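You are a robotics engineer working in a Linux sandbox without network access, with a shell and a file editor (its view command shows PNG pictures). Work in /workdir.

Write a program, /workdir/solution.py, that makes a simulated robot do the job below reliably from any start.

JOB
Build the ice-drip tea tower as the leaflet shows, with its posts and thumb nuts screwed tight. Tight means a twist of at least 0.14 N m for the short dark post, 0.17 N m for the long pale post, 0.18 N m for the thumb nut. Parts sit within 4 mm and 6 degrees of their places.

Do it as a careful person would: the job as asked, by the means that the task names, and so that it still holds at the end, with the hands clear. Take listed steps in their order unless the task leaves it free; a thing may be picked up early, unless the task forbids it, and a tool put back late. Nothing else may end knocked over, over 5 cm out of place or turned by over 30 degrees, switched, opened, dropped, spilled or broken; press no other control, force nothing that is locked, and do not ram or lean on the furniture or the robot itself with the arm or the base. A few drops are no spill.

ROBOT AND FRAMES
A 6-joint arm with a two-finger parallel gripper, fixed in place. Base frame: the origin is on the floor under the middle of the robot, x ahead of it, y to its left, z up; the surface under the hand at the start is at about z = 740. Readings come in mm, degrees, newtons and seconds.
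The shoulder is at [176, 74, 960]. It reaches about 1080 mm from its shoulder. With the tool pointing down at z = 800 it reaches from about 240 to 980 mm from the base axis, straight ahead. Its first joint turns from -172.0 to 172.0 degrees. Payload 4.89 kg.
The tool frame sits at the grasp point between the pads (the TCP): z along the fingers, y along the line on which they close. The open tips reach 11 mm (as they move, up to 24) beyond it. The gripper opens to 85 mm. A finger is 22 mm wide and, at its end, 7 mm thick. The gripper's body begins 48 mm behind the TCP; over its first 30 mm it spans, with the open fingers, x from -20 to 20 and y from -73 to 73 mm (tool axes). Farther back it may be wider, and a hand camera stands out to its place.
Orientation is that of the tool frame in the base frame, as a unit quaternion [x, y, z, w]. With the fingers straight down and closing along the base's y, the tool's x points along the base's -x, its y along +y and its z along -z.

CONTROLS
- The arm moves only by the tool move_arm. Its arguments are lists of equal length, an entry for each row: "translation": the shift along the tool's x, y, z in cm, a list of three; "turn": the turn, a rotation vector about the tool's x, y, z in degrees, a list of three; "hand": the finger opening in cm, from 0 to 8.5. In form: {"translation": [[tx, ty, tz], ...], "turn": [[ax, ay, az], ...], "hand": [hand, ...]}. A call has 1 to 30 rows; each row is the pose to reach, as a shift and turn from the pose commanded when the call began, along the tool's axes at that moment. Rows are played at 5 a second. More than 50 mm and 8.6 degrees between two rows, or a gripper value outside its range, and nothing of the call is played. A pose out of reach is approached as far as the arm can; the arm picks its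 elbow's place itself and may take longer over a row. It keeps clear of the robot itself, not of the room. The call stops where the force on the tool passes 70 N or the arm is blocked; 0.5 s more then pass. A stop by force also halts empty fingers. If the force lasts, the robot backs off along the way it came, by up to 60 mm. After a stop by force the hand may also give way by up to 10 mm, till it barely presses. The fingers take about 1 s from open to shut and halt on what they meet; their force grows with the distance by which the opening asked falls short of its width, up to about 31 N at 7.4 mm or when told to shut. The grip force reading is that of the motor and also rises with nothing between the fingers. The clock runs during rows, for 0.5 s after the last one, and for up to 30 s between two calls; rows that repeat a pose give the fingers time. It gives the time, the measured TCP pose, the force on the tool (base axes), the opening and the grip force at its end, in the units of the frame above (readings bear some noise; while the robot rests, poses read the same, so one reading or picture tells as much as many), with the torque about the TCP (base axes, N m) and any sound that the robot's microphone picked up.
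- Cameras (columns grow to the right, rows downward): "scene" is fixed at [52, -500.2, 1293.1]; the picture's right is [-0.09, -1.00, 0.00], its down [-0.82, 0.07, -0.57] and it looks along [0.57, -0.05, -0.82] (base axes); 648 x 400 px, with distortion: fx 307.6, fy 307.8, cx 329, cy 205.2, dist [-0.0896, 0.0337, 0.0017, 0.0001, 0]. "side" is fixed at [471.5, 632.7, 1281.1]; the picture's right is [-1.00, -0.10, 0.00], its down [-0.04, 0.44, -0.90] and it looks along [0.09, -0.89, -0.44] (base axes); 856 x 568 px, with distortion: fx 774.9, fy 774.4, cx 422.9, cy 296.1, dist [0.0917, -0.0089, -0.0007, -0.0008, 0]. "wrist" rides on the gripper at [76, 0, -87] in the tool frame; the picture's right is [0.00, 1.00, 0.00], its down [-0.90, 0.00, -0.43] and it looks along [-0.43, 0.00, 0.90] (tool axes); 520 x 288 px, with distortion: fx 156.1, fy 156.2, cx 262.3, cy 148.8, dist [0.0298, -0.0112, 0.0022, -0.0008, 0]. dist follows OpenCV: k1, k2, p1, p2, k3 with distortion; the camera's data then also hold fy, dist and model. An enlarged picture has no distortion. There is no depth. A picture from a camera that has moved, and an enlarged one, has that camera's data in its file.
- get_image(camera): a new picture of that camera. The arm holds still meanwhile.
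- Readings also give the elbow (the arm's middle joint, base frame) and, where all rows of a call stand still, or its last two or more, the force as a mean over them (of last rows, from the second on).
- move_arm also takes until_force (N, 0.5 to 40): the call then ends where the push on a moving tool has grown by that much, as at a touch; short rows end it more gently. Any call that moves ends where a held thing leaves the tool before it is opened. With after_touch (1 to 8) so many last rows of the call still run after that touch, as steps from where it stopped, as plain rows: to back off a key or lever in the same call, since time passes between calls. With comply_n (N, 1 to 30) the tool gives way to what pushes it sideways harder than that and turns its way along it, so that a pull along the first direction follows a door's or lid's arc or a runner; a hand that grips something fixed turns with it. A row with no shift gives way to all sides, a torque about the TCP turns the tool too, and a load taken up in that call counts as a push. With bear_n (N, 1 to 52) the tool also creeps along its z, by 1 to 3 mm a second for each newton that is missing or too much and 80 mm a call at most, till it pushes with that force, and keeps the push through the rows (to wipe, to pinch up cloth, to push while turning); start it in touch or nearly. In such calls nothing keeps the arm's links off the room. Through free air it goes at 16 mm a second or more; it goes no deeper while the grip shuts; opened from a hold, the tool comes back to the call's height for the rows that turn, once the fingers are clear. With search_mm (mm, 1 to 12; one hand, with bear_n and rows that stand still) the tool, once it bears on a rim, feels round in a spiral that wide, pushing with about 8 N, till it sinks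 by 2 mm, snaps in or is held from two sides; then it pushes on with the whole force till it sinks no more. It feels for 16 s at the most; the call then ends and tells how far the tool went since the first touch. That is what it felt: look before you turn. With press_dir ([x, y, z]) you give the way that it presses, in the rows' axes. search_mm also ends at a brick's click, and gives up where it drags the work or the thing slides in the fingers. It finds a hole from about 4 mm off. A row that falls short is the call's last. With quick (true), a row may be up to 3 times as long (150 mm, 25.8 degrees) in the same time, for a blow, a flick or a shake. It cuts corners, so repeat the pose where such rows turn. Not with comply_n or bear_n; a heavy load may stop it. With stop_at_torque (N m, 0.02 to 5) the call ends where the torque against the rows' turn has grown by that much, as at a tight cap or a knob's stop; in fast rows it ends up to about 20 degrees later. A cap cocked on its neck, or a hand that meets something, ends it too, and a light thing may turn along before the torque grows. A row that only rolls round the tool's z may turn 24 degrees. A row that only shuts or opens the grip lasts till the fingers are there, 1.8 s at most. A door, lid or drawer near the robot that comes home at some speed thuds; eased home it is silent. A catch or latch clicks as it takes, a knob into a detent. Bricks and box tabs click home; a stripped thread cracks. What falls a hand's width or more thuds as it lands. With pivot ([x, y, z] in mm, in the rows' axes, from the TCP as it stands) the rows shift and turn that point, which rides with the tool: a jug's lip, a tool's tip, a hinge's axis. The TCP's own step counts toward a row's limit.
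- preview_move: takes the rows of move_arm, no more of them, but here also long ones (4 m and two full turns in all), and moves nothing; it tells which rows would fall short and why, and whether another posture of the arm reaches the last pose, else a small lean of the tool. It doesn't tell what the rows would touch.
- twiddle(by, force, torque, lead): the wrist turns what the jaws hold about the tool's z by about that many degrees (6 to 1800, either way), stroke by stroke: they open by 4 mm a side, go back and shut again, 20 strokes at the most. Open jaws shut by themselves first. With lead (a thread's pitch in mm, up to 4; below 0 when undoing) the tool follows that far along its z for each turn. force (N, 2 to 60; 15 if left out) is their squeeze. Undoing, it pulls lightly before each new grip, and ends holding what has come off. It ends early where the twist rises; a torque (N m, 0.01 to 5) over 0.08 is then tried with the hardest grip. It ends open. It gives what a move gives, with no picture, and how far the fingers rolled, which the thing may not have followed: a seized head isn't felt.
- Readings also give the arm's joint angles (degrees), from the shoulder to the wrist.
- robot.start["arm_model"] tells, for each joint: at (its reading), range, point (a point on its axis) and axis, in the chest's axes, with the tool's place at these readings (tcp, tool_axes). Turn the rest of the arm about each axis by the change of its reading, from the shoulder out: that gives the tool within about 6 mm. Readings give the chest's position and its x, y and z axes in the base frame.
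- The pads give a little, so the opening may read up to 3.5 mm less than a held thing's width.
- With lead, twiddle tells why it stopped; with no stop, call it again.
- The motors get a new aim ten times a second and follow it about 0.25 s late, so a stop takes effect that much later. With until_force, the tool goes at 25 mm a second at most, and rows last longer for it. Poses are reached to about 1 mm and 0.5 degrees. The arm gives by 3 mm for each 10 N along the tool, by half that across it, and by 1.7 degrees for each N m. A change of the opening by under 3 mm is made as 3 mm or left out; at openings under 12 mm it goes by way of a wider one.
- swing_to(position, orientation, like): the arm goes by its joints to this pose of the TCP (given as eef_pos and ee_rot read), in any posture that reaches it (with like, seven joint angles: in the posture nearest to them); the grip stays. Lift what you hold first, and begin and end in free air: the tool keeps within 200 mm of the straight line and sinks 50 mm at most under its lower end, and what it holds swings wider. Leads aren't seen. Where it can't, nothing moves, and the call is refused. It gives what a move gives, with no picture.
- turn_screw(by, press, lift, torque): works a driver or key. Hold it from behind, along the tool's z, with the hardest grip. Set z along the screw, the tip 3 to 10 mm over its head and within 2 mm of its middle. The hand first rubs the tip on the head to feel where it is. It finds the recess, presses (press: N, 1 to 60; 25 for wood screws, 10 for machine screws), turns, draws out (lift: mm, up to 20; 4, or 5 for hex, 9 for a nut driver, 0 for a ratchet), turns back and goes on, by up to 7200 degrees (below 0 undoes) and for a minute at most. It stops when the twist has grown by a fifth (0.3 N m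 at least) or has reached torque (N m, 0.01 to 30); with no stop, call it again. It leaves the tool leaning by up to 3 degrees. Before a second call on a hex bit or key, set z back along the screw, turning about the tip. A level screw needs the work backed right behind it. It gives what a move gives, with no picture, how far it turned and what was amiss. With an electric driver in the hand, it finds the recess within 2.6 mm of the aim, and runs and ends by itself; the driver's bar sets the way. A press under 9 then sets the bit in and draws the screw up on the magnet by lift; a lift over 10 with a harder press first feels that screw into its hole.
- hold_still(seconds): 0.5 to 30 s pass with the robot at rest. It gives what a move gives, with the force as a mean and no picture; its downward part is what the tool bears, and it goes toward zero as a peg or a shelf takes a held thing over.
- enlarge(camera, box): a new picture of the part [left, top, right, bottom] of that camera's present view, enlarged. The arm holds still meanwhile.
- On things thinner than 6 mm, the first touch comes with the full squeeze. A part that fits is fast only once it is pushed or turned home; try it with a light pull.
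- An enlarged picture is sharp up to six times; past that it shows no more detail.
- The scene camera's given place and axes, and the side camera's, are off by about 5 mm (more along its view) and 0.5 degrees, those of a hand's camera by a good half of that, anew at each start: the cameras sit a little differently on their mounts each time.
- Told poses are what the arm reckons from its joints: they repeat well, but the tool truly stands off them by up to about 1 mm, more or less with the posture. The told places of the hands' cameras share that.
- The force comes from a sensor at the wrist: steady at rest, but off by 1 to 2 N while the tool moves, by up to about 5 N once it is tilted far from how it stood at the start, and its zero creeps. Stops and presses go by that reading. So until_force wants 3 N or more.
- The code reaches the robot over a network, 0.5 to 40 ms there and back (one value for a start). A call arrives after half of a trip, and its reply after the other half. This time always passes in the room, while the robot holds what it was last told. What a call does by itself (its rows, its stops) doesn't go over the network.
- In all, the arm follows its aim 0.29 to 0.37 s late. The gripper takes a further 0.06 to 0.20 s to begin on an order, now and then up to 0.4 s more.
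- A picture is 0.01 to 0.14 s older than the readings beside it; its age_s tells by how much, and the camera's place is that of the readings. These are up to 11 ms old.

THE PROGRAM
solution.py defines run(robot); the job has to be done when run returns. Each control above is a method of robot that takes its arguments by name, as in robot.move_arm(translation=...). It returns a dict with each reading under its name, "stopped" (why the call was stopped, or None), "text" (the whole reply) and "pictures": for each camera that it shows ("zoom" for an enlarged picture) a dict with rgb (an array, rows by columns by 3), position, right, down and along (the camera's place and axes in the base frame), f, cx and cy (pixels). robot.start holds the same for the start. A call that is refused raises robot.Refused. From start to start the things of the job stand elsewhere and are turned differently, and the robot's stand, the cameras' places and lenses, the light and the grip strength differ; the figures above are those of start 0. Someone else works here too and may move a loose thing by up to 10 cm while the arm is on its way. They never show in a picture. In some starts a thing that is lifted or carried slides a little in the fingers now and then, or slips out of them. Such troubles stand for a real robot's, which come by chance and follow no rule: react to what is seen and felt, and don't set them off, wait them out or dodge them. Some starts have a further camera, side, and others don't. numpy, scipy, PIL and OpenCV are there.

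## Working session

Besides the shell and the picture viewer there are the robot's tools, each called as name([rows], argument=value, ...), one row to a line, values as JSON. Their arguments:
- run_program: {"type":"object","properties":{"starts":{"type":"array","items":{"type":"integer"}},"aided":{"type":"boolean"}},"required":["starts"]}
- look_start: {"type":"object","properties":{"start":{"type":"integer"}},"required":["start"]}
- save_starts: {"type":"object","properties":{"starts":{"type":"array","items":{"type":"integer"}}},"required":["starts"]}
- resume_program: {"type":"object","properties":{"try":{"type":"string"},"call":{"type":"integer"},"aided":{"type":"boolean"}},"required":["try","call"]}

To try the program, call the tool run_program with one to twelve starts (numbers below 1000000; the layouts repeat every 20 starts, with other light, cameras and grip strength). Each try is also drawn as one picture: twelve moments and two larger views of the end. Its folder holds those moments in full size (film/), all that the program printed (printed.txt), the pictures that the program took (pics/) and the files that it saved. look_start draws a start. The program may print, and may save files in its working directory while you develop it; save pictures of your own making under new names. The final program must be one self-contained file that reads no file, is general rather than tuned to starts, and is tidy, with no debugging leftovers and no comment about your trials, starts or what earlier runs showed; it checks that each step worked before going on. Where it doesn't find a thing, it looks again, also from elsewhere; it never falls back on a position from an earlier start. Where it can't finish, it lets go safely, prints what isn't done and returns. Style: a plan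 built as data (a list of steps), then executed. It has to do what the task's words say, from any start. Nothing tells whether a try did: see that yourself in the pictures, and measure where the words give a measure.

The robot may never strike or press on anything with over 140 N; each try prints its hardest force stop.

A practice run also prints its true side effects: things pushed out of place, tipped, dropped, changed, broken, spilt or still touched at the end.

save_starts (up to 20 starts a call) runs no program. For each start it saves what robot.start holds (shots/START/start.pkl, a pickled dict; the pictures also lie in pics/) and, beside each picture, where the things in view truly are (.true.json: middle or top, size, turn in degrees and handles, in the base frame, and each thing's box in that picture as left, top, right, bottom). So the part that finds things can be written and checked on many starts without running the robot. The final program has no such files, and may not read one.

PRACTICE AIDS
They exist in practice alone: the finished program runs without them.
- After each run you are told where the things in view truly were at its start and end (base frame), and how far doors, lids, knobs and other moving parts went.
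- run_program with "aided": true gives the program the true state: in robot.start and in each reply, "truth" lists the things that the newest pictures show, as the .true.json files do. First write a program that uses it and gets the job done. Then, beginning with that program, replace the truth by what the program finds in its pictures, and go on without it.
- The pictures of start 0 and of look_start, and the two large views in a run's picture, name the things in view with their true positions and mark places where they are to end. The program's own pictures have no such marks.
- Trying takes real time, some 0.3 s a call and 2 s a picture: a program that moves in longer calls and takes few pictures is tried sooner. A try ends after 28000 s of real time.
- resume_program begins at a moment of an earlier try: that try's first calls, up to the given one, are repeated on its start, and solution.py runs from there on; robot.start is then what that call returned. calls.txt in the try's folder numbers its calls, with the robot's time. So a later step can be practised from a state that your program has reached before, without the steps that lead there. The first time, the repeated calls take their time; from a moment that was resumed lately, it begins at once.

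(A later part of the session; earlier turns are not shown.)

```bash
cd /workdir && cat src/a_geom.py src/b_arm.py src/c_shapes.py
```

```text
import collections
import functools
import itertools

import cv2
import numpy as np
from scipy import ndimage
from scipy.optimize import least_squares
from scipy.spatial.transform import Rotation

# ----------------------------------------------------------------------------
# Geometry: millimetres, degrees, 4 x 4 poses
# ----------------------------------------------------------------------------

X, Y, Z = np.eye(3)
TABLE = 740.0


def unit(v):
    v = np.asarray(v, float)
    return v / np.linalg.norm(v, axis=-1, keepdims=True)


def turn(vector):
    """Rotation matrix of a rotation vector in degrees."""
    return cv2.Rodrigues(np.radians(np.asarray(vector, float)))[0]


def turn_vector(rotation):
    return Rotation.from_matrix(rotation[:3, :3]).as_rotvec(degrees=True)


def pose(position=(0, 0, 0), rotation=None):
    t = np.eye(4)
    t[:3, 3] = position
    if rotation is not None:
        t[:3, :3] = rotation
    return t


def inverse(t):
    return pose(-t[:3, :3].T @ t[:3, 3], t[:3, :3].T)


def apply(t, points):
    return np.asarray(points, float) @ t[:3, :3].T + t[:3, 3]


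def shifted(t, vector):
    return pose(t[:3, 3] + vector, t[:3, :3])


def heading(angle):
    return np.array([np.cos(np.radians(angle)), np.sin(np.radians(angle)), 0.0])


def bearing(v):
    return float(np.degrees(np.arctan2(v[1], v[0])))


def wrap(angle, period=360.0):
    return (angle + period / 2) % period - period / 2


def angle_between(a, b):
    return float(np.degrees(np.arccos(np.clip(unit(a) @ unit(b), -1, 1))))


def flat_distance(a, b):
    return float(np.hypot(a[0] - b[0], a[1] - b[1]))


def hand_axes(yaw, lean=0.0):
    """Tool axes: fingers down, the camera facing `yaw`, the tips leaning that way by `lean`."""
    return turn(Z * yaw) @ turn(Y * (180.0 - lean))


# ----------------------------------------------------------------------------
# The arm
# ----------------------------------------------------------------------------

class Kinematics:
    """Closed-form kinematics of the arm in its elbow-up posture, sized from the robot's own model."""

    def __init__(self, start):
        model = start['arm_model']
        points = np.array(model['point']) + start['chest position']
        side = np.array(model['axis'][1])
        self.origin = points[0]
        self.upper = np.linalg.norm(np.cross(points[3] - points[1], side))
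        self.fore = np.linalg.norm(np.cross(points[4] - points[3], side))
        self.offset = (points[5] - points[0]) @ side
        self.elbow_offset = (points[3] - points[0]) @ side
        tcp = np.array(model['tcp']) + start['chest position']
        self.link = abs((tcp - points[5]) @ model['axis'][5])
        self.length = (tcp - points[5]) @ model['axis'][6]
        self.limits = np.array(model['range'])[[0, 1, 3, 4, 5, 6]]

    def forward(self, q):
        """The tool's pose, and the elbow and the three wrist joints' places."""
        swing = turn(Z * q[0])
        ahead, side = swing[:, 0], swing[:, 1]
        a, b = np.radians([q[1], q[1] + q[2]])
        elbow = self.origin + self.elbow_offset * side + self.upper * (np.sin(a) * ahead + np.cos(a) * Z)
        first = elbow + self.fore * (np.sin(b) * ahead + np.cos(b) * Z)
        second = first + (self.offset - self.elbow_offset) * side
        pitched = swing @ turn(Y * (q[1] + q[2] - q[3]))
        third = second + self.link * pitched[:, 0]
        axes = pitched @ turn(X * (90 - q[4])) @ turn(Y * 180) @ turn(Z * q[5])
        return pose(third + self.length * axes[:, 2], axes), np.array([elbow, first, second, third])

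    def solve(self, tool, margin=4.0):
        """Joint angles for a tool pose, or None where it is out of easy reach."""
        axis = tool[:3, 2]
        wrist = tool[:3, 3] - self.length * axis - self.origin
        radius = np.hypot(wrist[0], wrist[1])
        if radius < self.offset + 130:
            return None
        q0 = bearing(wrist) - np.degrees(np.arcsin(self.offset / radius))
        ahead, side = heading(q0), heading(q0 + 90)
        link = np.cross(axis, side)
        if np.linalg.norm(link) < 0.4:
            return None
        link = unit(link)
        pitch = np.degrees(np.arctan2(-link[2], link @ ahead))
        x, z = (wrist - self.link * link) @ ahead, (wrist - self.link * link)[2]
        bend = (x * x + z * z - self.upper ** 2 - self.fore ** 2) / (2 * self.upper * self.fore)
        if abs(bend) > np.cos(np.radians(10 + 2 * margin)):
            return None
        q2 = np.arccos(bend)
        q1 = np.arctan2(x, z) - np.arctan2(self.fore * np.sin(q2), self.upper + self.fore * bend)
        q1, q2 = np.degrees([q1, q2])
        q4 = np.degrees(np.arccos(np.clip(axis @ side, -1, 1)))
        q = np.array([q0, q1, q2, q1 + q2 - pitch, q4, 0.0])
        q[5] = bearing(self.forward(q)[0][:3, :3].T @ tool[:3, 0])
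        inside = np.all(q > self.limits[:, 0] + margin) and np.all(q < self.limits[:, 1] - margin)
        return q if inside else None


class Arm:
    """Moves the tool through absolute poses and keeps the latest readings."""

    def __init__(self, robot):
        self.robot = robot
        self.kin = Kinematics(robot.start)
        self.hand = float(min(robot.start['opening'], 85.0))
        self.note(robot.start)
        self.aim = self.tool.copy()

    def note(self, reply):
        self.reply = reply
        self.tool = pose(reply['eef_pos'], Rotation.from_quat(reply['ee_rot']).as_matrix())
        self.joints = np.array(reply['joint angles'])[[0, 1, 3, 4, 5, 6]]
        self.opening = reply['opening']
        self.force = np.array(reply.get('mean force', reply['force']))
        return reply

    def play(self, poses, hand=None, **options):
        """One call through these poses. Returns the reason for a stop, or None."""
        if hand is not None:
            self.hand = float(np.clip(hand, 0, 85))
        steps = [inverse(self.aim) @ p for p in poses]
        reply = self.note(self.robot.move_arm(
            translation=[(s[:3, 3] / 10).tolist() for s in steps],
            turn=[turn_vector(s).tolist() for s in steps],
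            hand=[self.hand / 10] * len(steps), **options))
        off = inverse(poses[-1]) @ self.tool
        astray = np.linalg.norm(off[:3, 3]) > 2.5 or np.linalg.norm(turn_vector(off)) > 1.0
        self.aim = self.tool.copy() if reply['stopped'] or astray or 'bear_n' in options else poses[-1]
        return reply['stopped']

    def follow(self, poses, hand=None, **options):
        """Plays any number of poses, in as many calls as it takes."""
        for first in range(0, len(poses), 20):
            stop = self.play(poses[first:first + 20], hand, **options)
            if stop:
                return stop
        return None

    @staticmethod
    def line(start, end, step=45.0, angle=8.0):
        shift, spin = end[:3, 3] - start[:3, 3], turn_vector(inverse(start) @ end)
        count = int(max(1, np.ceil(np.linalg.norm(shift) / step), np.ceil(np.linalg.norm(spin) / angle)))
        return [pose(start[:3, 3] + shift * s, start[:3, :3] @ turn(spin * s))
                for s in np.arange(1, count + 1) / count]

    def arc(self, start, end):
        """Poses between two reachable ones, with all joints turning evenly."""
        a, b = self.kin.solve(start, -3.0), self.kin.solve(end, -3.0)
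        if a is None or b is None:
            return self.line(start, end)
        count = 1
        while True:
            poses = [self.kin.forward(a + (b - a) * s)[0] for s in np.arange(1, count) / count] + [end]
            steps = [inverse(p) @ n for p, n in zip([start] + poses, poses)]
            size = max(max(np.linalg.norm(s[:3, 3]) / 47, np.linalg.norm(turn_vector(s)) / 8.2) for s in steps)
            if size <= 1 and np.abs(b - a).max() <= 12 * count:
                return poses
            count = max(count + 1, int(count * size))

    def move(self, target, hand=None, step=45.0, **options):
        return self.follow(self.line(self.aim, target, step), hand, **options)


# ----------------------------------------------------------------------------
# Shapes: stacks of prisms and cylinders, with the edges that a camera can see
# ----------------------------------------------------------------------------

def polygon(radius, corners, phase=0.0):
    return np.array([radius * heading(phase + 360.0 * i / corners)[:2] for i in range(corners)])


def rectangle(length, width):
    return np.array([[1, 1], [-1, 1], [-1, -1], [1, -1]]) * [length / 2, width / 2]


def prism_planes(corners, bottom, top):
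    """Rows (a, b, c, d) with a x + b y + c z + d <= 0 inside the prism."""
    sides = np.roll(corners, -1, 0) - corners
    normals = unit(np.c_[sides[:, 1], -sides[:, 0]])
    walls = np.c_[normals, np.zeros(len(corners)), -(normals * corners).sum(1)]
    return np.vstack([walls, [0, 0, 1, -top], [0, 0, -1, bottom]])


def hidden(points, eye, solids, slack=0.6):
    """Which points lie behind or inside one of the convex solids, seen from the eye."""
    result = np.zeros(len(points), bool)
    for planes in solids:
        here = points @ planes[:, :3].T + planes[:, 3] + slack
        there = planes[:, :3] @ eye + planes[:, 3] + slack
        crossing = here / np.where(np.abs(here - there) < 1e-9, 1e-9, here - there)
        enter = np.where(here > 0, np.where(there > 0, 2.0, crossing), 0.0).max(1)
        leave = np.where((here <= 0) & (there > 0), crossing, 1.0).min(1)
        result |= enter < leave
    return result


class Shape:
    """A thing's form. The origin is the middle of its foot, and z runs up its axis."""

    def __init__(self, spacing=3.0):
        self.spacing = spacing
        self.samples = np.zeros((0, 4, 3))      # point, tangent, and the two adjoining faces' normals
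        self.skin = np.zeros((0, 2, 3))         # point and normal
        self.cylinders, self.solids = [], []
        self.corners = np.zeros((0, 3))
        self.height = self.radius = 0.0

    def add_edge(self, points, tangents, first, second):
        self.samples = np.vstack([self.samples, np.stack(np.broadcast_arrays(points, tangents, first, second), 1)])

    def add_skin(self, points, normals):
        self.skin = np.vstack([self.skin, np.stack(np.broadcast_arrays(points, normals), 1)])

    def along(self, a, b):
        count = max(2, int(np.linalg.norm(b - a) / self.spacing))
        return a + (b - a) * ((np.arange(count) + 0.5) / count)[:, None]

    def around(self, radius):
        count = max(8, int(2 * np.pi * radius / self.spacing))
        return np.c_[polygon(1.0, count), np.zeros(count)]

    def circle(self, radius, z, face=None, wall=True, x=0.0):
        """A circular edge, seen where its flat face or its outer wall faces the camera."""
        out = self.around(radius)
        first = out if face is None else face * Z
        self.add_edge(out * radius + [x, 0, z], np.cross(Z, out), first, out if wall else first)
        return self

    def hole(self, radius, z, face=1, x=0.0):
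        return self.circle(radius, z, face, False, x)

    def add_solid(self, corners, bottom, top):
        self.solids.append(prism_planes(corners, bottom, top))
        self.corners = np.vstack([self.corners] + [np.c_[corners, np.full(len(corners), z)] for z in (bottom, top)])
        self.height = max(self.height, top)
        self.radius = max(self.radius, np.linalg.norm(corners, axis=1).max())

    def cylinder(self, radius, bottom, top, ends=(-1, 1), x=0.0, skin=True):
        self.add_solid(polygon(radius, 16) + [x, 0], bottom, top)
        self.cylinders.append((radius, self.along(np.array([x, 0, bottom]), np.array([x, 0, top]))))
        for face in ends:
            self.circle(radius, top if face > 0 else bottom, face, x=x)
        if skin:
            out = self.around(radius)[::3]
            for z in np.linspace(bottom, top, 2 + int(np.ceil((top - bottom) / 14)))[1:-1]:
                self.add_skin(out * radius + [x, 0, z], out)
        return self

    def face(self, radius, z, side=1):
        """Points on a flat ring that show the thing's colour."""
        self.add_skin(self.around(radius)[::2] * radius + Z * z, side * Z)
        return self

    def prism(self, corners, bottom, top, skin=True):
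        self.add_solid(corners, bottom, top)
        normals = self.solids[-1][:len(corners), :3]
        points = np.c_[corners, np.zeros(len(corners))]
        for i, (a, b) in enumerate(zip(points, np.roll(points, -1, 0))):
            self.add_edge(self.along(a, b) + Z * top, unit(b - a), normals[i], Z)
            self.add_edge(self.along(a, b) + Z * bottom, unit(b - a), normals[i], -Z)
            self.add_edge(self.along(a + Z * bottom, a + Z * top), Z, normals[i], normals[i - 1])
            if skin:
                self.add_skin(self.along((a + b) / 2 + Z * bottom, (a + b) / 2 + Z * top)[1::3], normals[i])
        return self

    def board(self, length, width, bottom, top, rows=2):
        self.prism(rectangle(length, width), bottom, top, skin=False)
        spots = np.array([[x * length, y * width, 0]
                          for x in np.linspace(-0.45, 0.45, 10) for y in np.linspace(-0.4, 0.4, rows)])
        self.add_skin(spots + Z * top, Z)
        self.add_skin(spots + Z * bottom, -Z)
        return self

    def edges(self, place, eye, covers=()):
        """Points and tangents of the edges seen from the eye when the thing is at this place."""
        local = apply(inverse(place), eye)
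        point, tangent, first, second = self.samples.transpose(1, 0, 2)
        rays = unit(local - point)
        facing = np.maximum((rays * first).sum(1), (rays * second).sum(1)) > 0.08
        points, tangents = [point[facing]], [tangent[facing]]
        for radius, axis in self.cylinders:
            out = (local - axis[0]) * [1, 1, 0]
            distance = np.linalg.norm(out)
            if distance > radius * 1.05:
                slant = radius / distance
                for side in (-1, 1):
                    outline = slant * out + side * np.sqrt(1 - slant ** 2) * np.cross(Z, out)
                    points.append(axis + radius * outline / distance)
                    tangents.append(np.broadcast_to(Z, axis.shape))
        points, tangents = np.vstack(points), np.vstack(tangents)
        seen = ~hidden(points, local, self.solids)
        points, tangents = apply(place, points[seen]), tangents[seen] @ place[:3, :3].T
        seen = ~hidden(points, eye, covers, -1.0)
        return points[seen], tangents[seen]

    def surface(self, place, eye, covers=()):
        """Points of the thing's surface seen from the eye."""
        local = apply(inverse(place), eye)
        point, normal = self.skin.transpose(1, 0, 2)
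        point = point[(unit(local - point) * normal).sum(1) > 0.3]
        point = apply(place, point[~hidden(point, local, self.solids)])
        return point[~hidden(point, eye, covers, -1.0)]

    def placed(self, place):
        return [planes @ inverse(place) for planes in self.solids]


STUD = 74.0         # the studs' distance from the tower's axis
BASE_TOP = 24.0
FOOT = 11.0         # the length of a post's brass foot


def post_shape(length):
    corners = polygon(14.43, 6, 30)
    shape = Shape().prism(corners, 0, length).cylinder(4, length, length + 19.5, (1,), skin=False)
    points = np.c_[corners, np.full(6, FOOT)]
    for a, b, normal in zip(points, np.roll(points, -1, 0), shape.solids[0][:, :3]):
        shape.add_edge(shape.along(a, b), unit(b - a), normal, normal)
    return shape.face(9, length).hole(4.5, 0, -1)


def glass_shape(bottom, top, marks):
    shape = Shape().cylinder(28, bottom, top).hole(25.2, top).face(12, top)
    for z in marks:
        shape.circle(28.2, z)
    return shape


def nut_shape():
    shape = Shape(2.0).cylinder(14.3, 0, 13.5, (-1,)).cylinder(12.3, 16.9, 17, (1,), skin=False)
    return shape.face(8, 17).face(9, 0, -1).hole(4.5, 0, -1)


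SHAPES = {
    'base': Shape(5.0).board(204, 116, 0, BASE_TOP).hole(29.2, BASE_TOP)
    .cylinder(4, BASE_TOP, 33, (), STUD, False).hole(3.1, 34, x=STUD)
    .cylinder(4, BASE_TOP, 33, (), -STUD, False).hole(3.1, 34, x=-STUD),
    'shelf': Shape(4.0).board(192, 54, 0, 10).hole(15.3, 10).hole(4.8, 10, x=STUD).hole(4.8, 10, x=-STUD),
    'rack': Shape(5.0).board(230, 68, 0, 32).hole(9, 32, x=-15).hole(9, 32, x=75),
    'leaflet': Shape(8.0).board(300, 420, 0, 2, rows=8),
    'dark post': post_shape(78),
    'pale post': post_shape(94),
    'beaker': glass_shape(0, 66, (17.5, 36, 54.5)),
    'ice funnel': glass_shape(26, 92, (45, 63, 81)).cylinder(7.5, 0, 26, (), skin=False),
    'leaf funnel': Shape().cylinder(24, 26, 72).hole(21.3, 72).cylinder(7.5, 0, 26, (), skin=False),
    'ring': Shape().cylinder(21, 9, 18).cylinder(14.5, 0, 9, (), skin=False).hole(10.5, 18).face(16, 18)
    .face(18, 9, -1).hole(8.3, 0, -1).hole(12.5, 0, -1),
    'basket': Shape().cylinder(24.3, 28, 36).cylinder(20.2, 0, 28, ()).hole(19, 36).face(21.7, 36),
    'plate': Shape().cylinder(22, 7, 16).cylinder(17.5, 0, 7, (), skin=False).hole(18, 16).face(20, 16).face(16, 16)
    .face(12, 0, -1).hole(16, 0, -1),
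    'lid': Shape().cylinder(28, 8, 17).cylinder(24.3, 0, 8, (), skin=False).hole(7, 17).face(20, 17)
    .face(15, 0, -1).hole(22.5, 0, -1),
    'nut': nut_shape(),
    'needle': Shape(2.0).cylinder(10, 84, 101.5).cylinder(3, 0, 84, (), skin=False).face(5, 101.5),
}
```

```bash
cd /workdir && cat src/d_view.py src/e_find.py
```

```text
# ----------------------------------------------------------------------------
# Pictures, and fitting shapes to their edges
# ----------------------------------------------------------------------------

class View:
    """One picture with its camera. `mount` corrects the told camera pose, `covers` are solids in the way."""

    def __init__(self, picture, mount, covers=()):
        axes = Rotation.from_matrix(np.column_stack([picture[k] for k in ('right', 'down', 'along')]))
        self.told = pose(picture['position'], axes.as_matrix())
        self.mount, self.covers = mount, list(covers)
        self.f, self.centre = picture['f'], np.array([picture['cx'], picture['cy']])
        self.dist = picture.get('dist')
        self.rgb = cv2.GaussianBlur(picture['rgb'].astype(np.float32), (0, 0), 0.8)
        self.size = np.array(self.rgb.shape[1::-1])
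        self.fields = {}

    @property
    def pose(self):
        return self.told @ self.mount

    @property
    def eye(self):
        return self.pose[:3, 3]

    def project(self, points, camera=None):
        local = apply(inverse(self.pose if camera is None else camera), points)
        flat = np.clip(local[..., :2] / np.maximum(local[..., 2:], 1e-3), -3, 3)
        if self.dist is not None:
            square = (flat ** 2).sum(-1, keepdims=True)
            flat = flat * (1 + self.dist[0] * square + self.dist[1] * square ** 2)
        return flat * self.f + self.centre

    def inside(self, pixels, margin=2.0):
        return np.all((pixels >= margin) & (pixels <= self.size - 1 - margin), -1)

    def scale(self, point):
        """Pixels to a millimetre at this point."""
        return self.f / max(apply(inverse(self.pose), point)[2], 30.0)

    @staticmethod
    def sample(image, pixels):
        pixels = np.ascontiguousarray(pixels, np.float32)
        return cv2.remap(image, pixels, None, cv2.INTER_LINEAR, borderMode=cv2.BORDER_REPLICATE)

    def outline(self, shape, place, covers=()):
        """The shape's visible edge points, their pixels and the edges' normals in the picture."""
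        points, tangents = shape.edges(place, self.eye, self.covers + list(covers))
        pixels = self.project(points)
        along = self.project(points + tangents * 0.1) - pixels + 1e-9
        return points, pixels, unit(along[:, ::-1] * [1, -1])

    def claimed(self, things, kind):
        """The pixels that known things take up, save for those that a part of this kind may stand in front of."""
        mask = np.zeros(self.rgb.shape[:2], np.uint8)
        for thing in things:
            if thing.kind.colour == kind.colour or kind.colour in ('grey', 'print') or thing.name == 'leaflet':
                corners = apply(thing.place, thing.shape.corners)
                if apply(inverse(self.pose), corners)[:, 2].min() > 20:
                    cv2.fillConvexPoly(mask, cv2.convexHull(self.project(corners).round().astype(np.int32)), 1)
        return cv2.dilate(mask, np.ones((7, 7), np.uint8)) > 0

    def field(self, blur):
        """Edge strength and doubled edge direction, as a vector of length up to one per pixel."""
        blur = 2 ** (round(2 * np.log2(max(blur, 0.5))) / 2)
        if blur not in self.fields:
            logs = np.log(self.rgb + 14)
            dx, dy = (cv2.Sobel(logs, -1, i, 1 - i, scale=1 / 8) for i in (1, 0))
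            vector = np.dstack([(dx * dx - dy * dy).mean(2), (2 * dx * dy).mean(2)])
            vector /= (dx * dx + dy * dy).mean(2, keepdims=True) + 0.02 ** 2
            self.fields[blur] = cv2.GaussianBlur(vector, (0, 0), blur) * np.hypot(1, blur / 1.6)
        return self.fields[blur]

    def match(self, pixels, normals, reach):
        """How far along each normal the likeliest edge lies, and how clear it is (0 to 1)."""
        steps = np.arange(-np.ceil(reach) - 1.5, np.ceil(reach) + 1.6, 0.5)
        side = normals[:, ::-1] * [1, -1]
        line = pixels[:, None] + steps[:, None] * normals[:, None]
        profile = sum(self.sample(self.rgb, line + s * side[:, None]) for s in (-1.2, 0, 1.2)) / 3
        slope = np.linalg.norm(profile[:, 2:] - profile[:, :-2], axis=2)
        contrast = slope[:, 1:-1] / (np.linalg.norm(profile[:, 2:-2], axis=2) + 24)
        before, middle, after = slope[:, :-2], slope[:, 1:-1], slope[:, 2:]
        clear = np.where((middle >= before) & (middle > after), contrast ** 2 / (contrast ** 2 + 0.02 ** 2), 0)
        offsets = steps[2:-2] + 0.25 * (after - before) / np.maximum(2 * middle - before - after, 1e-6)
        best = (clear * np.exp(-0.7 * (steps[2:-2] / reach) ** 2)).argmax(1)
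        rows = np.arange(len(pixels))
        return np.clip(offsets[rows, best], -reach - 1, reach + 1), clear[rows, best]


def nudged(place, frame, change):
    """The place after a small shift and turn, both given in the axes of `frame` and about its origin."""
    return frame @ pose(change[:3], turn(change[3:])) @ inverse(frame) @ place


def edge_pairs(view, shape, place, reach, covers=()):
    """Model points, the pixels of the edges found near them, the normals there, and weights."""
    points, pixels, normals = view.outline(shape, place, covers)
    keep = view.inside(pixels, 3)
    points, pixels, normals = points[keep], pixels[keep], normals[keep]
    if len(points) < 4:
        return None
    offsets, clear = view.match(pixels, normals, max(1.5, reach * view.scale(points.mean(0))))
    return points, pixels + offsets[:, None] * normals, normals, clear


def misfit(view, pairs, move=None, camera=None):
    points, found, normals, _ = pairs
    return ((view.project(points if move is None else apply(move, points), camera) - found) * normals).sum(1)


def robust_step(residuals, weights, count, slack, spread, pull=None):
    """The change of `count` numbers that best lowers the residuals, outliers aside."""
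    start = residuals(np.zeros(count))
    slopes = np.column_stack([(residuals(0.05 * e) - start) / 0.05 for e in np.eye(count)])
    change, pull = np.zeros(count), np.zeros(count) if pull is None else pull
    stiffness = 1 / np.asarray(slack, float) ** 2
    for width in (2 * spread, spread, spread):
        trust = weights / (1 + ((start + slopes @ change) / width) ** 2) ** 2
        change = np.linalg.solve(slopes.T @ (trust[:, None] * slopes) + np.diag(stiffness),
                                 -slopes.T @ (trust * start) - stiffness * pull)
    return change


REACHES = (3.0, 2.0, 1.2, 0.8, 0.6)


def align(things, views, slack, frame, covers=(), reaches=REACHES):
    """The common move that fits these (shape, place) pairs to the pictures.

    `slack` tells how freely they may shift and turn in `frame` (0: not at all).
    """
    free = np.flatnonzero(slack)
    total, moved = np.zeros(len(free)), np.eye(4)

    def move(change):
        full = np.zeros(6)
        full[free] = change
        return nudged(np.eye(4), frame, full)

    for reach in reaches:
        found = []
        for i, (shape, place) in enumerate(things):
            rest = [s for j, (other, at) in enumerate(things) if j != i for s in other.placed(moved @ at)]
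            found += [(v, edge_pairs(v, shape, moved @ place, reach, rest + list(covers))) for v in views]
        found = [(v, pairs) for v, pairs in found if pairs is not None]
        if not found:
            break

        def residuals(change):
            return np.concatenate([misfit(v, pairs, move(change)) for v, pairs in found])

        width = max(0.8, 0.6 * reach * max(v.scale(frame[:3, 3]) for v, _ in found))
        change = robust_step(residuals, np.concatenate([pairs[3] for _, pairs in found]), len(free),
                             np.asarray(slack)[free], width, total)
        total += change
        moved = move(change) @ moved
    return moved


def refine(shape, place, views, slack, frame=None, covers=(), reaches=REACHES):
    """The place of one shape, fitted to the pictures."""
    frame = pose(apply(place, Z * shape.height / 2)) if frame is None else frame
    return align([(shape, place)], views, slack, frame, covers, reaches) @ place


def support(shape, place, views, covers=()):
    """The share of the shape's visible edges that the pictures bear out, and how many points that rests on."""
    hits = []
    for view in views:
        points, pixels, normals = view.outline(shape, place, covers)
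        keep = view.inside(pixels, 3)
        if keep.sum() >= 4:
            width = max(1.2, 0.5 * view.scale(place[:3, 3]))
            offsets, clear = view.match(pixels[keep], normals[keep], width)
            doubled = np.c_[normals[:, 0] ** 2 - normals[:, 1] ** 2, 2 * normals[:, 0] * normals[:, 1]][keep]
            vector = view.sample(view.field(0.5), (pixels[keep] + offsets[:, None] * normals[keep])[None])[0]
            aligned = np.clip((unit(vector + 1e-9) * doubled).sum(1), 0, 1) ** 2
            hits.append(clear * aligned * np.exp(-0.5 * (offsets / width) ** 2))
    hits = np.concatenate(hits) if hits else np.zeros(0)
    return (float(hits.mean()) if len(hits) else 0.0), len(hits)


def calibrate(mount, things, views, reaches=(5, 4, 3, 2, 1.5, 1, 0.7, 0.7)):
    """Corrects the hand camera's mount in place, with the (shape, place) pairs of things on the table.

    Returns the things' corrected places.
    """
    places = [place for _, place in things]
    for reach in reaches:
        found = [(i, v, edge_pairs(v, things[i][0], places[i], reach)) for i in range(len(things)) for v in views]
        found = [item for item in found if item[2] is not None]

        def moves(change):
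            return [nudged(np.eye(4), pose(p[:3, 3]), [c[0], c[1], 0, 0, 0, c[2]])
                    for p, c in zip(places, change[6:].reshape(-1, 3))]

        def residuals(change):
            camera, move = mount @ pose(change[:3], turn(change[3:6])), moves(change)
            return np.concatenate([misfit(v, pairs, move[i], v.told @ camera) for i, v, pairs in found])

        count = 6 + 3 * len(things)
        pull = np.r_[mount[:3, 3], turn_vector(mount), np.zeros(count - 6)]
        change = robust_step(residuals, np.concatenate([pairs[3] for _, _, pairs in found]), count,
                             np.r_[[1.5] * 3, [0.2] * 3, [5.0] * (count - 6)], max(0.9, reach * 0.8), pull)
        places = [move @ place for move, place in zip(moves(change), places)]
        mount[:] = mount @ pose(change[:3], turn(change[3:6]))
    return places


# ----------------------------------------------------------------------------
# Finding things
# ----------------------------------------------------------------------------

CELL = 4.0
GRID = np.stack([*np.meshgrid(np.arange(-1100, 1400, CELL), np.arange(-1300, 1300, CELL), indexing='ij')], -1)
GRID = np.dstack([GRID, np.full(GRID.shape[:2], TABLE)])


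def chroma(rgb):
    logs = np.log(rgb + 6.0)
    return np.stack([logs[..., 0] - logs[..., 1], logs[..., 2] - logs[..., 1]], -1)


def commonest_chroma(rgb):
    """The chroma that most of the fairly bright and fairly grey pixels share."""
    values = chroma(rgb[rgb[..., 1] > 45])
    counts, *sides = np.histogram2d(*values.T, bins=(40, 50), range=[[-0.2, 0.2], [-0.3, 0.2]])
    peak = np.unravel_index(ndimage.gaussian_filter(counts, 1.5).argmax(), counts.shape)
    rough = np.array([side[i] + 0.005 for side, i in zip(sides, peak)])
    return np.median(values[np.linalg.norm(values - rough, axis=1) < 0.06], axis=0)


def largest_patch(mask):
    labels, count = ndimage.label(mask)
    return labels == 1 + np.bincount(labels.ravel(), minlength=2)[1:].argmax()


def table_votes(view, grey):
    """For each cell of the grid: above zero where the picture shows bare table, below where it shows other things."""
    pixels = view.project(GRID)
    rgb = view.sample(view.rgb, pixels)
    bare = (np.linalg.norm(chroma(rgb) - grey, axis=-1) < 0.09) & (rgb[..., 1] > 35)
    return view.inside(pixels) * np.where(bare, 1, -0.6)


def table_top(votes):
    """The cells that the table's top covers, as far as it has been seen."""
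    bare = largest_patch(ndimage.binary_opening(votes > 0, iterations=5))
    top = np.zeros(bare.shape, np.uint8)
    if bare.any():
        cv2.fillConvexPoly(top, cv2.convexHull(np.argwhere(bare)[:, ::-1].astype(np.int32)), 1)
    return top > 0


def ramp(values, zero, one):
    return np.clip((values - zero) / (one - zero), 0, 1)


# How well a pixel suits a colour, from its red and blue (both against the table's) and its brightness.
COLOURS = {
    'red': lambda r, b, light: ramp(r, 0.45, 0.7) * ramp(b + 0.6 * r, -0.05, 0.15),
    'blue': lambda r, b, light: ramp(b, 0.07, 0.2),
    'glass': lambda r, b, light: ramp(r, -0.025, -0.07) * ramp(b, 0.2, 0.1),
    'brown': lambda r, b, light: ramp(r, 0.12, 0.24) * ramp(b + 1.5 * r, -0.08, 0.05) * ramp(b + 0.45 * r, 0.2, 0.05),
    'pale': lambda r, b, light: ramp(r, 0.07, 0.13) * ramp(b + 1.2 * r, 0.05, -0.03) * ramp(b, -0.9, -0.65),
    'brass': lambda r, b, light: ramp(b + 2.2 * np.maximum(r, 0), -0.03, -0.2) * ramp(b, -0.15, -0.3),
    'grey': lambda r, b, light: ramp(np.abs(r - 0.05), 0.13, 0.08) * ramp(np.abs(b + 0.05), 0.2, 0.12),
    'slate': lambda r, b, light: ramp(np.abs(r - 0.04), 0.14, 0.08) * ramp(np.abs(b), 0.2, 0.12) * ramp(light, 1.1, 0.5),
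    'print': lambda r, b, light: ramp(np.abs(r - 0.07), 0.09, 0.04) * ramp(np.abs(b + 0.07), 0.2, 0.12),
    'black': lambda r, b, light: ramp(light, 0.55, 0.3) * ramp(r, 0.45, 0.3),
}


class Kind:
    """What the parts of one name share: colour, number, the turn after which they look the same, ways to rest."""

    def __init__(self, name, colour, count, symmetry, tilts, rare_tilts=()):
        self.name, self.colour, self.count, self.symmetry = name, colour, count, symmetry
        self.tilts, self.rare_tilts = tilts, rare_tilts
        self.shape = SHAPES[name]


KINDS = {kind.name: kind for kind in (
    Kind('base', 'slate', 1, 180, (0,)),
    Kind('rack', 'pale', 1, 360, (0,)),
    Kind('shelf', 'brown', 2, 180, (0,)),
    Kind('leaflet', 'print', 1, 360, (60,)),
    Kind('ring', 'red', 2, 0, (0,), (180,)),
    Kind('plate', 'blue', 1, 0, (0,), (180,)),
    Kind('dark post', 'brown', 2, 60, (90,), (0,)),
    Kind('lid', 'brown', 1, 0, (0,), (180,)),
    Kind('pale post', 'pale', 2, 60, (0,), (90,)),
    Kind('nut', 'brass', 2, 0, (0,), (180, 90)),
    Kind('beaker', 'glass', 1, 0, (0,), (90, 180)),
    Kind('ice funnel', 'glass', 1, 0, (0, 90), (51, 180)),
    Kind('basket', 'grey', 1, 0, (0,), (82, 180)),
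    Kind('leaf funnel', 'grey', 1, 0, (0, 90, 57), (180,)),
    Kind('needle', 'black', 1, 0, (0,), (85,)),
)}
SURE = 0.6      # a score above which no better candidate is sought
RAISED = {'shelf': 12.0, 'needle': 5.0}     # by the slats and by the rack's floor


class Thing:
    def __init__(self, kind, place, score=1.0):
        self.kind, self.name, self.shape = kind, kind.name, kind.shape
        self.place, self.score = place, score

    @property
    def middle(self):
        return apply(self.place, Z * self.shape.height / 2)

    @property
    def tilt(self):
        return angle_between(self.place[:3, 2], Z)

    @property
    def lying(self):
        return 20 < self.tilt < 160

    @property
    def solids(self):
        return self.shape.placed(self.place)


def clearance(points, solids):
    """How far each point lies outside the nearest of the convex solids (a little less near corners)."""
    result = np.full(points.shape[:-1], np.inf)
    for planes in solids:
        result = np.minimum(result, (points @ planes[:, :3].T + planes[:, 3]).max(-1))
    return result


def resting(kind, spot, yaw, tilt, floor=TABLE):
    """The place of a part that rests on the floor with its middle over the spot."""
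    rotation = turn(Z * yaw) @ turn(Y * tilt)
    middle = rotation[:, 2] * kind.shape.height / 2
    lowest = (kind.shape.corners @ rotation[2]).min()
    return pose([spot[0] - middle[0], spot[1] - middle[1], floor - lowest], rotation)


class Finder:
    """Looks for parts in pictures: colour proposes spots, edges settle the place."""

    def __init__(self, grey, table):
        self.grey = grey
        self.cells = table
        self.box = ndimage.find_objects(table.astype(int))[0]

    def on_table(self, points):
        cells = np.clip(((points - GRID[0, 0])[..., :2] / CELL).round().astype(int), 0, np.array(GRID.shape[:2]) - 1)
        return self.cells[cells[..., 0], cells[..., 1]]

    def tint(self, view, colour):
        """How well each pixel of the view suits the colour."""
        if 'shades' not in view.fields:
            shades = chroma(view.rgb) - self.grey
            bare = (np.linalg.norm(shades, axis=2) < 0.06) & (view.rgb[..., 1] > 35)
            level = 100.0
            if bare.mean() > 0.15:
                shades, level = shades - np.median(shades[bare], axis=0), np.percentile(view.rgb[bare, 1], 65)
            view.fields['shades'] = shades[..., 0], shades[..., 1], view.rgb[..., 1] / level
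        if colour not in view.fields:
            values = COLOURS[colour](*view.fields['shades']).astype(np.float32)
            if colour == 'print':
                busy = cv2.GaussianBlur(np.linalg.norm(view.field(0.5), axis=2), (0, 0), 8)
                values = np.minimum(1, 1.5 * cv2.GaussianBlur(values, (0, 0), 4)) * ramp(busy, 0.15, 0.35)
            view.fields[colour] = values.astype(np.float32)
        return view.fields[colour]

    def spots(self, kind, height, views, others, area=None):
        """Spots that are worth a closer search, the likeliest first."""
        places = GRID[self.box] + Z * height
        free = self.cells[self.box].copy()
        if area is not None:
            free &= np.linalg.norm((places - area[0])[..., :2], axis=-1) < area[1]
        points = places[free]
        total, seen = np.zeros((2, len(points)))
        for view in views:
            pixels = view.project(points)
            values = self.tint(view, kind.colour) * ~view.claimed(others, kind)
            if kind.colour == 'grey':
                values = values * np.linalg.norm(view.field(0.5), axis=2) ** 2
            inside = view.inside(pixels)
            behind = view.eye + (points[inside] - view.eye) * (view.eye[2] - TABLE) / (view.eye[2] - TABLE - height)
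            weight = np.where(self.on_table(behind), 1.0, 0.15)
            total[inside] += weight * values[tuple(pixels[inside].round().astype(int).T[::-1])]
            seen += inside
        likely = np.zeros(free.shape)
        likely[free] = total / (seen + 0.3)
        size = min(kind.shape.radius, 50.0) * 0.6 / CELL
        likely = ndimage.gaussian_filter(likely, size) - 0.7 * ndimage.gaussian_filter(likely, 4 * size)
        peaks = (likely == ndimage.maximum_filter(likely, int(3 * size) | 1)) & free & (likely > 0.02)
        return places[peaks][np.argsort(-likely[peaks])]

    @staticmethod
    def best_views(point, views, count=4):
        def framing(view):
            pixel = view.project(point)
            return min(40.0, np.minimum(pixel, view.size - pixel).min() / view.scale(point)) + view.scale(point)
        return [v for v in sorted(views, key=framing, reverse=True)[:count] if framing(v) > 0]

    def sweep(self, kind, place, views, radius, step, covers=()):
        """The best level shift of the place within the radius, and its merit."""
        line = np.arange(-radius, radius + 0.1, step)
        shifts = np.array([[x, y, 0] for x in line for y in line if x * x + y * y <= 1.2 * radius ** 2])
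        edge, edges, tint, tints = np.zeros((4, len(shifts)))
        for view in views:
            points, _, normals = view.outline(kind.shape, place, covers)
            if len(points) > 3:
                some = slice(None, None, 1 + len(points) // 90)
                doubled = np.c_[normals[:, 0] ** 2 - normals[:, 1] ** 2, 2 * normals[:, 0] * normals[:, 1]][some]
                pixels = view.project(points[some] + shifts[:, None])
                field = view.field(0.45 * step * view.scale(place[:3, 3]))
                edge += ((view.sample(field, pixels) * doubled).sum(2) * view.inside(pixels)).sum(1)
                edges += view.inside(pixels).sum(1)
            points = kind.shape.surface(place, view.eye, view.covers + list(covers))
            if len(points):
                pixels = view.project(points + shifts[:, None])
                tint += (view.sample(self.tint(view, kind.colour), pixels) * view.inside(pixels)).sum(1)
                tints += view.inside(pixels).sum(1)
        merit = edge / (edges + 15) + 0.4 * tint / (tints + 3)
        return shifted(place, shifts[merit.argmax()]), merit.max()

    def judge(self, kind, place, views, covers=()):
        """From 0 to 1: how well edges and colour bear out a part at this place."""
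        share, count = support(kind.shape, place, views, covers)
        tints = [np.zeros(0)]
        for view in views:
            pixels = view.project(kind.shape.surface(place, view.eye, view.covers + list(covers)))
            if view.inside(pixels).any():
                tints.append(view.sample(self.tint(view, kind.colour), pixels[view.inside(pixels)][None])[0])
        tints = np.concatenate(tints)
        colour = (tints.sum() + 0.5) / (len(tints) + 1)
        return share * count / (count + 6) * float(ramp(colour, 0.05, 0.5))

    def settle(self, kind, place, views, others):
        """A part refined from a place that is right to a few millimetres, still resting as it does."""
        covers = [s for other in others if flat_distance(other.middle, place[:3, 3]) < 120 + other.shape.radius
                  for s in other.solids]
        round_ = kind.symmetry == 0 and abs(place[2, 2]) > 0.99
        slack = [8, 8, 0, 0, 0, 0 if round_ else 8]
        coarse = (9.0, 6.0, 4.0) if kind.shape.radius > 200 else ()
        place = refine(kind.shape, place, views, slack, covers=covers, reaches=coarse + REACHES)
        return Thing(kind, place, self.judge(kind, place, views, covers))

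    def search(self, kind, spot, tilt, floor, views, others):
        """The part that best explains the pictures near the spot, with this tilt."""
        size = kind.shape.radius
        radius, step, stride = (170, 14, 6) if size > 200 else (45, 5, 6) if size > 60 else (24, 4, 12)
        period = kind.symmetry if tilt % 180 == 0 else 360
        yaws = np.arange(0, max(period, 1), stride)
        if kind.name == 'leaflet':
            yaws = bearing(-spot) + np.arange(-60, 61, stride)
        views = self.best_views(np.array([*spot[:2], floor + 20]), views)
        tried = [self.sweep(kind, resting(kind, spot, yaw, tilt, floor), views[:3], radius, step) for yaw in yaws]
        tried.sort(key=lambda item: -item[1])
        found = [self.settle(kind, self.sweep(kind, place, views, step, step / 2)[0], views, others)
                 for place, _ in tried[:3]]
        best = max(found, key=lambda thing: thing.score)
        if tilt == 90 or kind.name == 'rack':
            body = pose(apply(best.place, kind.shape.skin[:, 0]).mean(0))
            other = self.sweep(kind, nudged(best.place, body, [0, 0, 0, 0, 0, 180]), views, 12, 2)[0]
            best = max(best, self.settle(kind, other, views, others), key=lambda thing: thing.score)
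        return best

    def candidates(self, kind, tilts, views, others, area=None, floor=None, limit=4, enough=1):
        """Places where a part of this kind may be, the best first."""
        found = []
        for tilt in tilts:
            level = TABLE + RAISED.get(kind.name, 0) * (tilt == 0) if floor is None else floor
            place = resting(kind, (0, 0), 0, tilt, level)
            height = min(np.percentile(apply(place, kind.shape.skin[:, 0])[:, 2], 70), level + 90) - TABLE
            for spot in self.spots(kind, height, views, others, area)[:limit]:
                sure = [t for t in found if t.score > SURE]
                if len(sure) < enough and not any(flat_distance(t.middle, spot) < 25 for t in sure):
                    thing = self.search(kind, spot, tilt, level, views, others)
                    if not any(overlap(thing, other) for other in others + sure):
                        found.append(thing)
        return sorted(found, key=lambda thing: -thing.score)

    def inventory(self, views, things, kinds, least):
        """Adds to the things what the pictures show of these kinds. Returns the doubtful candidates."""
        doubtful = []
        for kind in kinds:
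            while lacking := kind.count - sum(t.kind is kind for t in things):
                found = self.candidates(kind, kind.tilts, views, things, enough=lacking)
                if not found or found[0].score < least:
                    doubtful += found[:lacking + 1]
                    break
                for thing in found[:lacking]:
                    if thing.score >= least and not any(overlap(thing, other) for other in things):
                        things.append(thing)
        return doubtful


def overlap(a, b):
    """Whether two things cannot both be where they are thought to be."""
    if {a.name, b.name} == {'needle', 'rack'}:
        return False
    return any(clearance(apply(p.place, np.vstack([p.shape.skin[:, 0], Z * p.shape.height * 0.7])), q.solids).min() < -2.5
               for p, q in ((a, b), (b, a)))
```

```bash
cd /workdir && cat src/f_room.py src/g_eyes.py src/h_work.py
```

```text
# ----------------------------------------------------------------------------
# The hand's bulk, and keeping it clear of things
# ----------------------------------------------------------------------------

TRAVEL_LEVEL = TABLE + 128      # above every loose part, wherever it may have been put
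UNDERSIDE = np.array([-Z] + [unit(heading(a) - Z * drop) for a in range(0, 360, 45) for drop in (0, 1)])


def tip_reach(opening):
    """How far the finger tips reach beyond the TCP."""
    return 24.0 - 57.15 * (0.9947 - np.sqrt(1 - (opening / 114.3 - 0.103) ** 2))


def box_points(low, high, spacing=10.0):
    lines = [np.linspace(a, b, 2 + int(abs(b - a) / spacing)) for a, b in zip(low, high)]
    points = np.stack(np.meshgrid(*lines), -1).reshape(-1, 3)
    return points[np.any(np.isclose(points, low) | np.isclose(points, high), axis=1)]


def finger_boxes(opening):
    """The pad and the link behind it of one finger, as pairs of opposite corners in the tool frame."""
    half, tip = opening / 2, tip_reach(opening)
    return [((-11, half, tip - 38), (11, half + 8, tip)), ((-14, half + 2, tip - 62), (14, half + 30, tip - 36))]


@functools.lru_cache(maxsize=None)
def hand_points(opening):
    """Points on the pads, and on the rest of the hand with its camera, in the tool frame."""
    pad, link = (box_points(*box) for box in finger_boxes(opening))
    span = 66 + opening / 12
    knuckle = box_points((-20, opening / 2 + 8, -48), (20, span, -32))
    side = np.vstack([link, knuckle])
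    body = [side, side * [1, -1, 1], box_points((-20, -span, -95), (20, span, -48), 12),
            box_points((-52, -16, -115), (-30, 16, -77), 12), box_points((60, -22, -115), (100, 22, -75), 12),
            box_points((38, -8, -125), (66, 8, -95), 12)]
    body += [np.c_[polygon(42, 16), np.full(16, z)] for z in range(-200, -80, 22)]
    return np.vstack([pad, pad * [1, -1, 1]]), np.vstack(body)


def finger_solids(tool, opening):
    solids = []
    for low, high in finger_boxes(opening):
        corners = rectangle(high[0] - low[0], high[1] - low[1]) + [0, (low[1] + high[1]) / 2]
        solids += [prism_planes(side * corners, low[2], high[2]) @ inverse(tool) for side in (1, -1)]
    return solids


def needed_rise(points, things, sideways, above):
    """How far the points must rise to keep these margins from the things and the table."""
    need = TABLE + above - points[:, 2].min()
    for thing in things:
        bound = np.hypot(thing.shape.radius, thing.shape.height / 2) + max(sideways, above) * 1.5
        near = points[np.hypot(*(points - thing.middle)[:, :2].T) < bound]
        for planes in thing.solids if len(near) else ():
            slope = np.where(np.abs(planes[:, 2]) < 1e-6, 1e-6, planes[:, 2])
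            grown = planes[:, 3] - sideways * np.hypot(planes[:, 0], planes[:, 1]) - above * np.abs(slope)
            crossing = -(near @ planes[:, :3].T + grown) / slope
            top, bottom = crossing[:, slope > 0].min(1), crossing[:, slope < 0].max(1)
            need = max(need, top[top > bottom].max(initial=-np.inf))
    return need


class Room:
    """The things as last seen, and the room that they leave for the arm."""

    def __init__(self, kin):
        self.kin = kin
        self.things = []

    def named(self, name):
        return [thing for thing in self.things if thing.name == name]

    def apart_from(self, *some):
        return [thing for thing in self.things if thing not in some]

    def arm_points(self, tool):
        """Points on the underside of the forearm and the wrist, or None where the pose is out of reach."""
        joints = self.kin.solve(tool, 1.0)
        if joints is None:
            return None
        elbow, first, second, third = self.kin.forward(joints)[1]
        centres = [np.linspace(elbow, first, 12)[3:], [third - 25 * tool[:3, 2], third + 25 * tool[:3, 2]]]
        centres += [np.linspace(a - 25 * unit(b - a), b, 6) for a, b in ((first, second), (second, third))]
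        return (np.vstack(centres)[:, None] + 45 * UNDERSIDE).reshape(-1, 3)

    def fits(self, tool, opening, margin, part=None, carried=False):
        """Whether the hand can come straight down to this pose at the part, keeping a margin from all else."""
        pads, body = (apply(tool, points) for points in hand_points(round(opening)))
        others, arm = self.apart_from(part), self.arm_points(tool)
        return (arm is not None and needed_rise(pads, others, min(margin, 8), 0.5) <= 0
                and needed_rise(body, others, margin, max(margin, 6)) <= 0
                and needed_rise(arm, others, margin + 10, margin + 8) <= 0
                and (carried or part is None or needed_rise(body, [part], 2, 2) <= 0))

    def travel_rise(self, tool, opening, part=None, hold=None, margin=18.0):
        """How far this pose lies under the height at which the hand and its load may travel."""
        points = np.vstack(hand_points(round(opening)))
        if part is not None:
            points = np.vstack([points, apply(hold, np.vstack([part.shape.corners, part.shape.samples[::3, 0]]))])
        points, arm = apply(tool, points), self.arm_points(tool)
        if arm is not None:
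            points = np.vstack([points, arm])
        return max(needed_rise(points, self.apart_from(part), margin, margin), TRAVEL_LEVEL - points[:, 2].min())


# ----------------------------------------------------------------------------
# The hand camera
# ----------------------------------------------------------------------------

class Camera:
    """Takes enlarged pictures with the hand camera, and keeps its calibration."""

    def __init__(self, robot, arm):
        self.robot, self.arm = robot, arm
        self.mount = np.eye(4)
        self.whole = View(robot.start['pictures']['wrist'], self.mount)
        self.on_tool = inverse(arm.tool) @ self.whole.told
        self.bias = np.zeros(3)
        self.taken = []

    def take(self, box):
        view = View(self.robot.enlarge(camera='wrist', box=box)['pictures']['zoom'], self.mount,
                    finger_solids(self.arm.tool, self.arm.opening))
        view.tool = self.arm.tool
        view.told[:3, 3] -= self.bias
        return view

    def frame(self, points, margin):
        """A picture that shows these points with a margin around them."""
        camera = self.arm.tool @ self.on_tool
        around = np.vstack([np.eye(3), -np.eye(3)]) * margin
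        pixels = self.whole.project((np.reshape(points, (-1, 1, 3)) + around).reshape(-1, 3), camera)
        size = self.whole.size
        low, high = np.clip(pixels.min(0), 0, size), np.clip(pixels.max(0), 0, size)
        span = np.round(size * np.clip(((high - low) / size).max(), 1 / 6, 1))
        corner = np.clip(np.round((low + high - span) / 2), 0, size - span)
        return self.take([int(v) for v in (*corner, *(corner + span))])

    def agree_with_arm(self, views):
        """Removes the fixed offset between the camera's told places and the tool's."""
        rows = np.vstack([np.hstack([view.tool[:3, :3], np.eye(3)[:, :2]]) for view in views])
        offsets = np.concatenate([view.told[:3, 3] - view.tool[:3, 3] for view in views])
        found = np.linalg.lstsq(rows, offsets, rcond=None)[0]
        self.on_tool[:3, 3], bias = found[:3], np.append(found[3:], 0.0)
        self.bias += bias
        for view in views:
            view.told[:3, 3] -= bias

    def footprint(self, tool, box, places):
        """Which of these places a picture of the box would show from this tool pose."""
        pixels = self.whole.project(places, tool @ self.on_tool)
        return np.all((pixels > np.add(box[:2], 14)) & (pixels < np.subtract(box[2:], 14)), -1)


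# ----------------------------------------------------------------------------
# Getting about and looking
# ----------------------------------------------------------------------------

class Trouble(Exception):
    """A move or a check that did not turn out as it should."""


SURVEY_BOX = [110, 0, 414, 168]
CLOSE_BOX = [132, 24, 392, 168]


class Scout:
    """Moves the hand about above the things and keeps track of where they are."""

    def __init__(self, robot):
        self.robot = robot
        self.arm = Arm(robot)
        self.kin = self.arm.kin
        self.camera = Camera(robot, self.arm)
        self.room = Room(self.kin)
        self.finder = None
        self.held = self.hold = None        # the part in the fingers, and its pose in the tool frame

    def azimuth(self, point):
        return bearing(point - self.kin.origin)

    def lifted(self, tool, opening, part=None, hold=None):
        return shifted(tool, Z * max(0.0, self.room.travel_rise(tool, opening, part, hold)))

    def route(self, target, opening):
        """Poses that lead up, over everything and down to the target, or None."""
        load = max(opening, self.arm.opening), self.held, self.hold
        first, last = self.lifted(self.arm.aim, *load), self.lifted(target, *load)
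        level = [first] + self.arm.arc(first, last)
        heights = np.array([tool[2, 3] + max(0.0, self.room.travel_rise(tool, *load)) for tool in level])
        heights[1:-1] = ndimage.maximum_filter1d(heights, 3)[1:-1]
        heights = np.minimum(np.maximum.accumulate(heights), np.maximum.accumulate(heights[::-1])[::-1])
        stops = [self.arm.aim] + [shifted(t, Z * (z - t[2, 3])) for t, z in zip(level, heights)] + [target]
        if any(self.kin.solve(tool, 0.0) is None for tool in stops[1:]):
            return None
        return [tool for a, b in zip(stops, stops[1:]) if not np.allclose(a, b, atol=0.02)
                for tool in self.arm.line(a, b, 48.0, 8.4)]

    def travel(self, target, opening=None):
        """Takes the hand to the target; an empty one is set to the opening on the way."""
        poses = self.route(target, self.arm.opening if opening is None else opening)
        if poses is None:
            raise Trouble('no way leads there')
        self.expect_free(self.arm.follow(poses + [target], opening))

    def expect_free(self, stop):
        if stop:
            raise Trouble(f'the arm was stopped ({stop})')

    def viewpoints(self, point, height, turns):
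        """Hand poses from which the camera looks down on the point, its side turned by about these angles."""
        poses = []
        for turned in turns:
            for lean, extra in itertools.product((0, 15, 30), (0, 30, -30)):
                axes = turn(Z * self.azimuth(point)) @ turn(Y * -lean) @ hand_axes(turned + extra)
                tool = self.lifted(pose(point - axes[:, 2] * height, axes), 85)
                if self.room.fits(tool, 85, 12):
                    poses.append(tool)
                    break
        return poses

    def scan_table(self):
        """Pictures from high up that together show the table twice over, as far as the arm could reach."""
        self.expect_free(self.arm.move(shifted(self.arm.aim, Z * max(0, TABLE + 330 - self.arm.aim[2, 3])), 85))
        places = GRID[::4, ::4]
        radius = np.hypot(*np.moveaxis((places - self.kin.origin)[..., :2], -1, 0))
        pool = [pose(self.kin.origin * [1, 1, 0] + heading(a) * r + Z * (TABLE + 330), hand_axes(a, lean))
                for r, lean, stride in ((400, 0, 20), (590, 0, 15), (760, 14, 12)) for a in range(-140, 100, stride)]
        pool = [(tool, self.camera.footprint(tool, SURVEY_BOX, places)) for tool in pool
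                if self.kin.solve(tool) is not None]
        views, seen = [], np.zeros(radius.shape)
        grey = commonest_chroma(self.camera.whole.rgb)
        votes = table_votes(self.camera.whole, grey) * 0.2 * (radius_of(GRID, self.arm.aim) < 400)
        while len(views) < 24:
            top = table_top(votes)[::4, ::4]
            wanted = np.where(top, ramp(seen, 2, 0), 0.3 * (seen == 0) * ndimage.binary_dilation(top, iterations=8))
            wanted = wanted * (radius > 270) * (radius < 1040)
            gains = np.array([wanted[shown].sum() for _, shown in pool])
            if gains.max() < 22:
                break
            way = np.array([flat_distance(tool[:3, 3], self.arm.aim[:3, 3]) for tool, _ in pool])
            tool, shown = pool.pop(int((gains / (way + 250) ** 2 * (gains >= 22)).argmax()))
            self.travel(tool)
            views.append(self.camera.take(SURVEY_BOX))
            seen += shown
            votes += table_votes(views[-1], grey)
        grey = commonest_chroma(np.vstack([view.rgb for view in views]))
        self.finder = Finder(grey, table_top(sum(table_votes(view, grey) for view in views)))
        return views

    def close_views(self, point, turns, height=170.0, radius=105.0):
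        views = []
        for tool in self.viewpoints(point, height, turns):
            self.travel(tool)
            views.append(self.camera.frame(point, radius))
        return views

    def survey(self):
        """Finds the base, calibrates the camera on it, and then finds everything else."""
        things = self.room.things
        views = self.scan_table()
        self.finder.inventory(views, things, [KINDS['base'], KINDS['leaflet']], 0.3)
        if not self.room.named('base'):
            raise Trouble('the base is not to be seen')
        base = self.room.named('base')[0]
        views += self.close_views(base.middle, (-120, -30, 60, 140))
        self.camera.agree_with_arm(views)
        base.place = calibrate(self.camera.mount, [(base.shape, base.place)], views)[0]
        self.finder.inventory(views, things, KINDS.values(), 0.45)
        self.finder.inventory(views, things, KINDS.values(), 0.32)


def radius_of(places, tool):
    return np.linalg.norm((places - tool[:3, 3])[..., :2], axis=-1)
```

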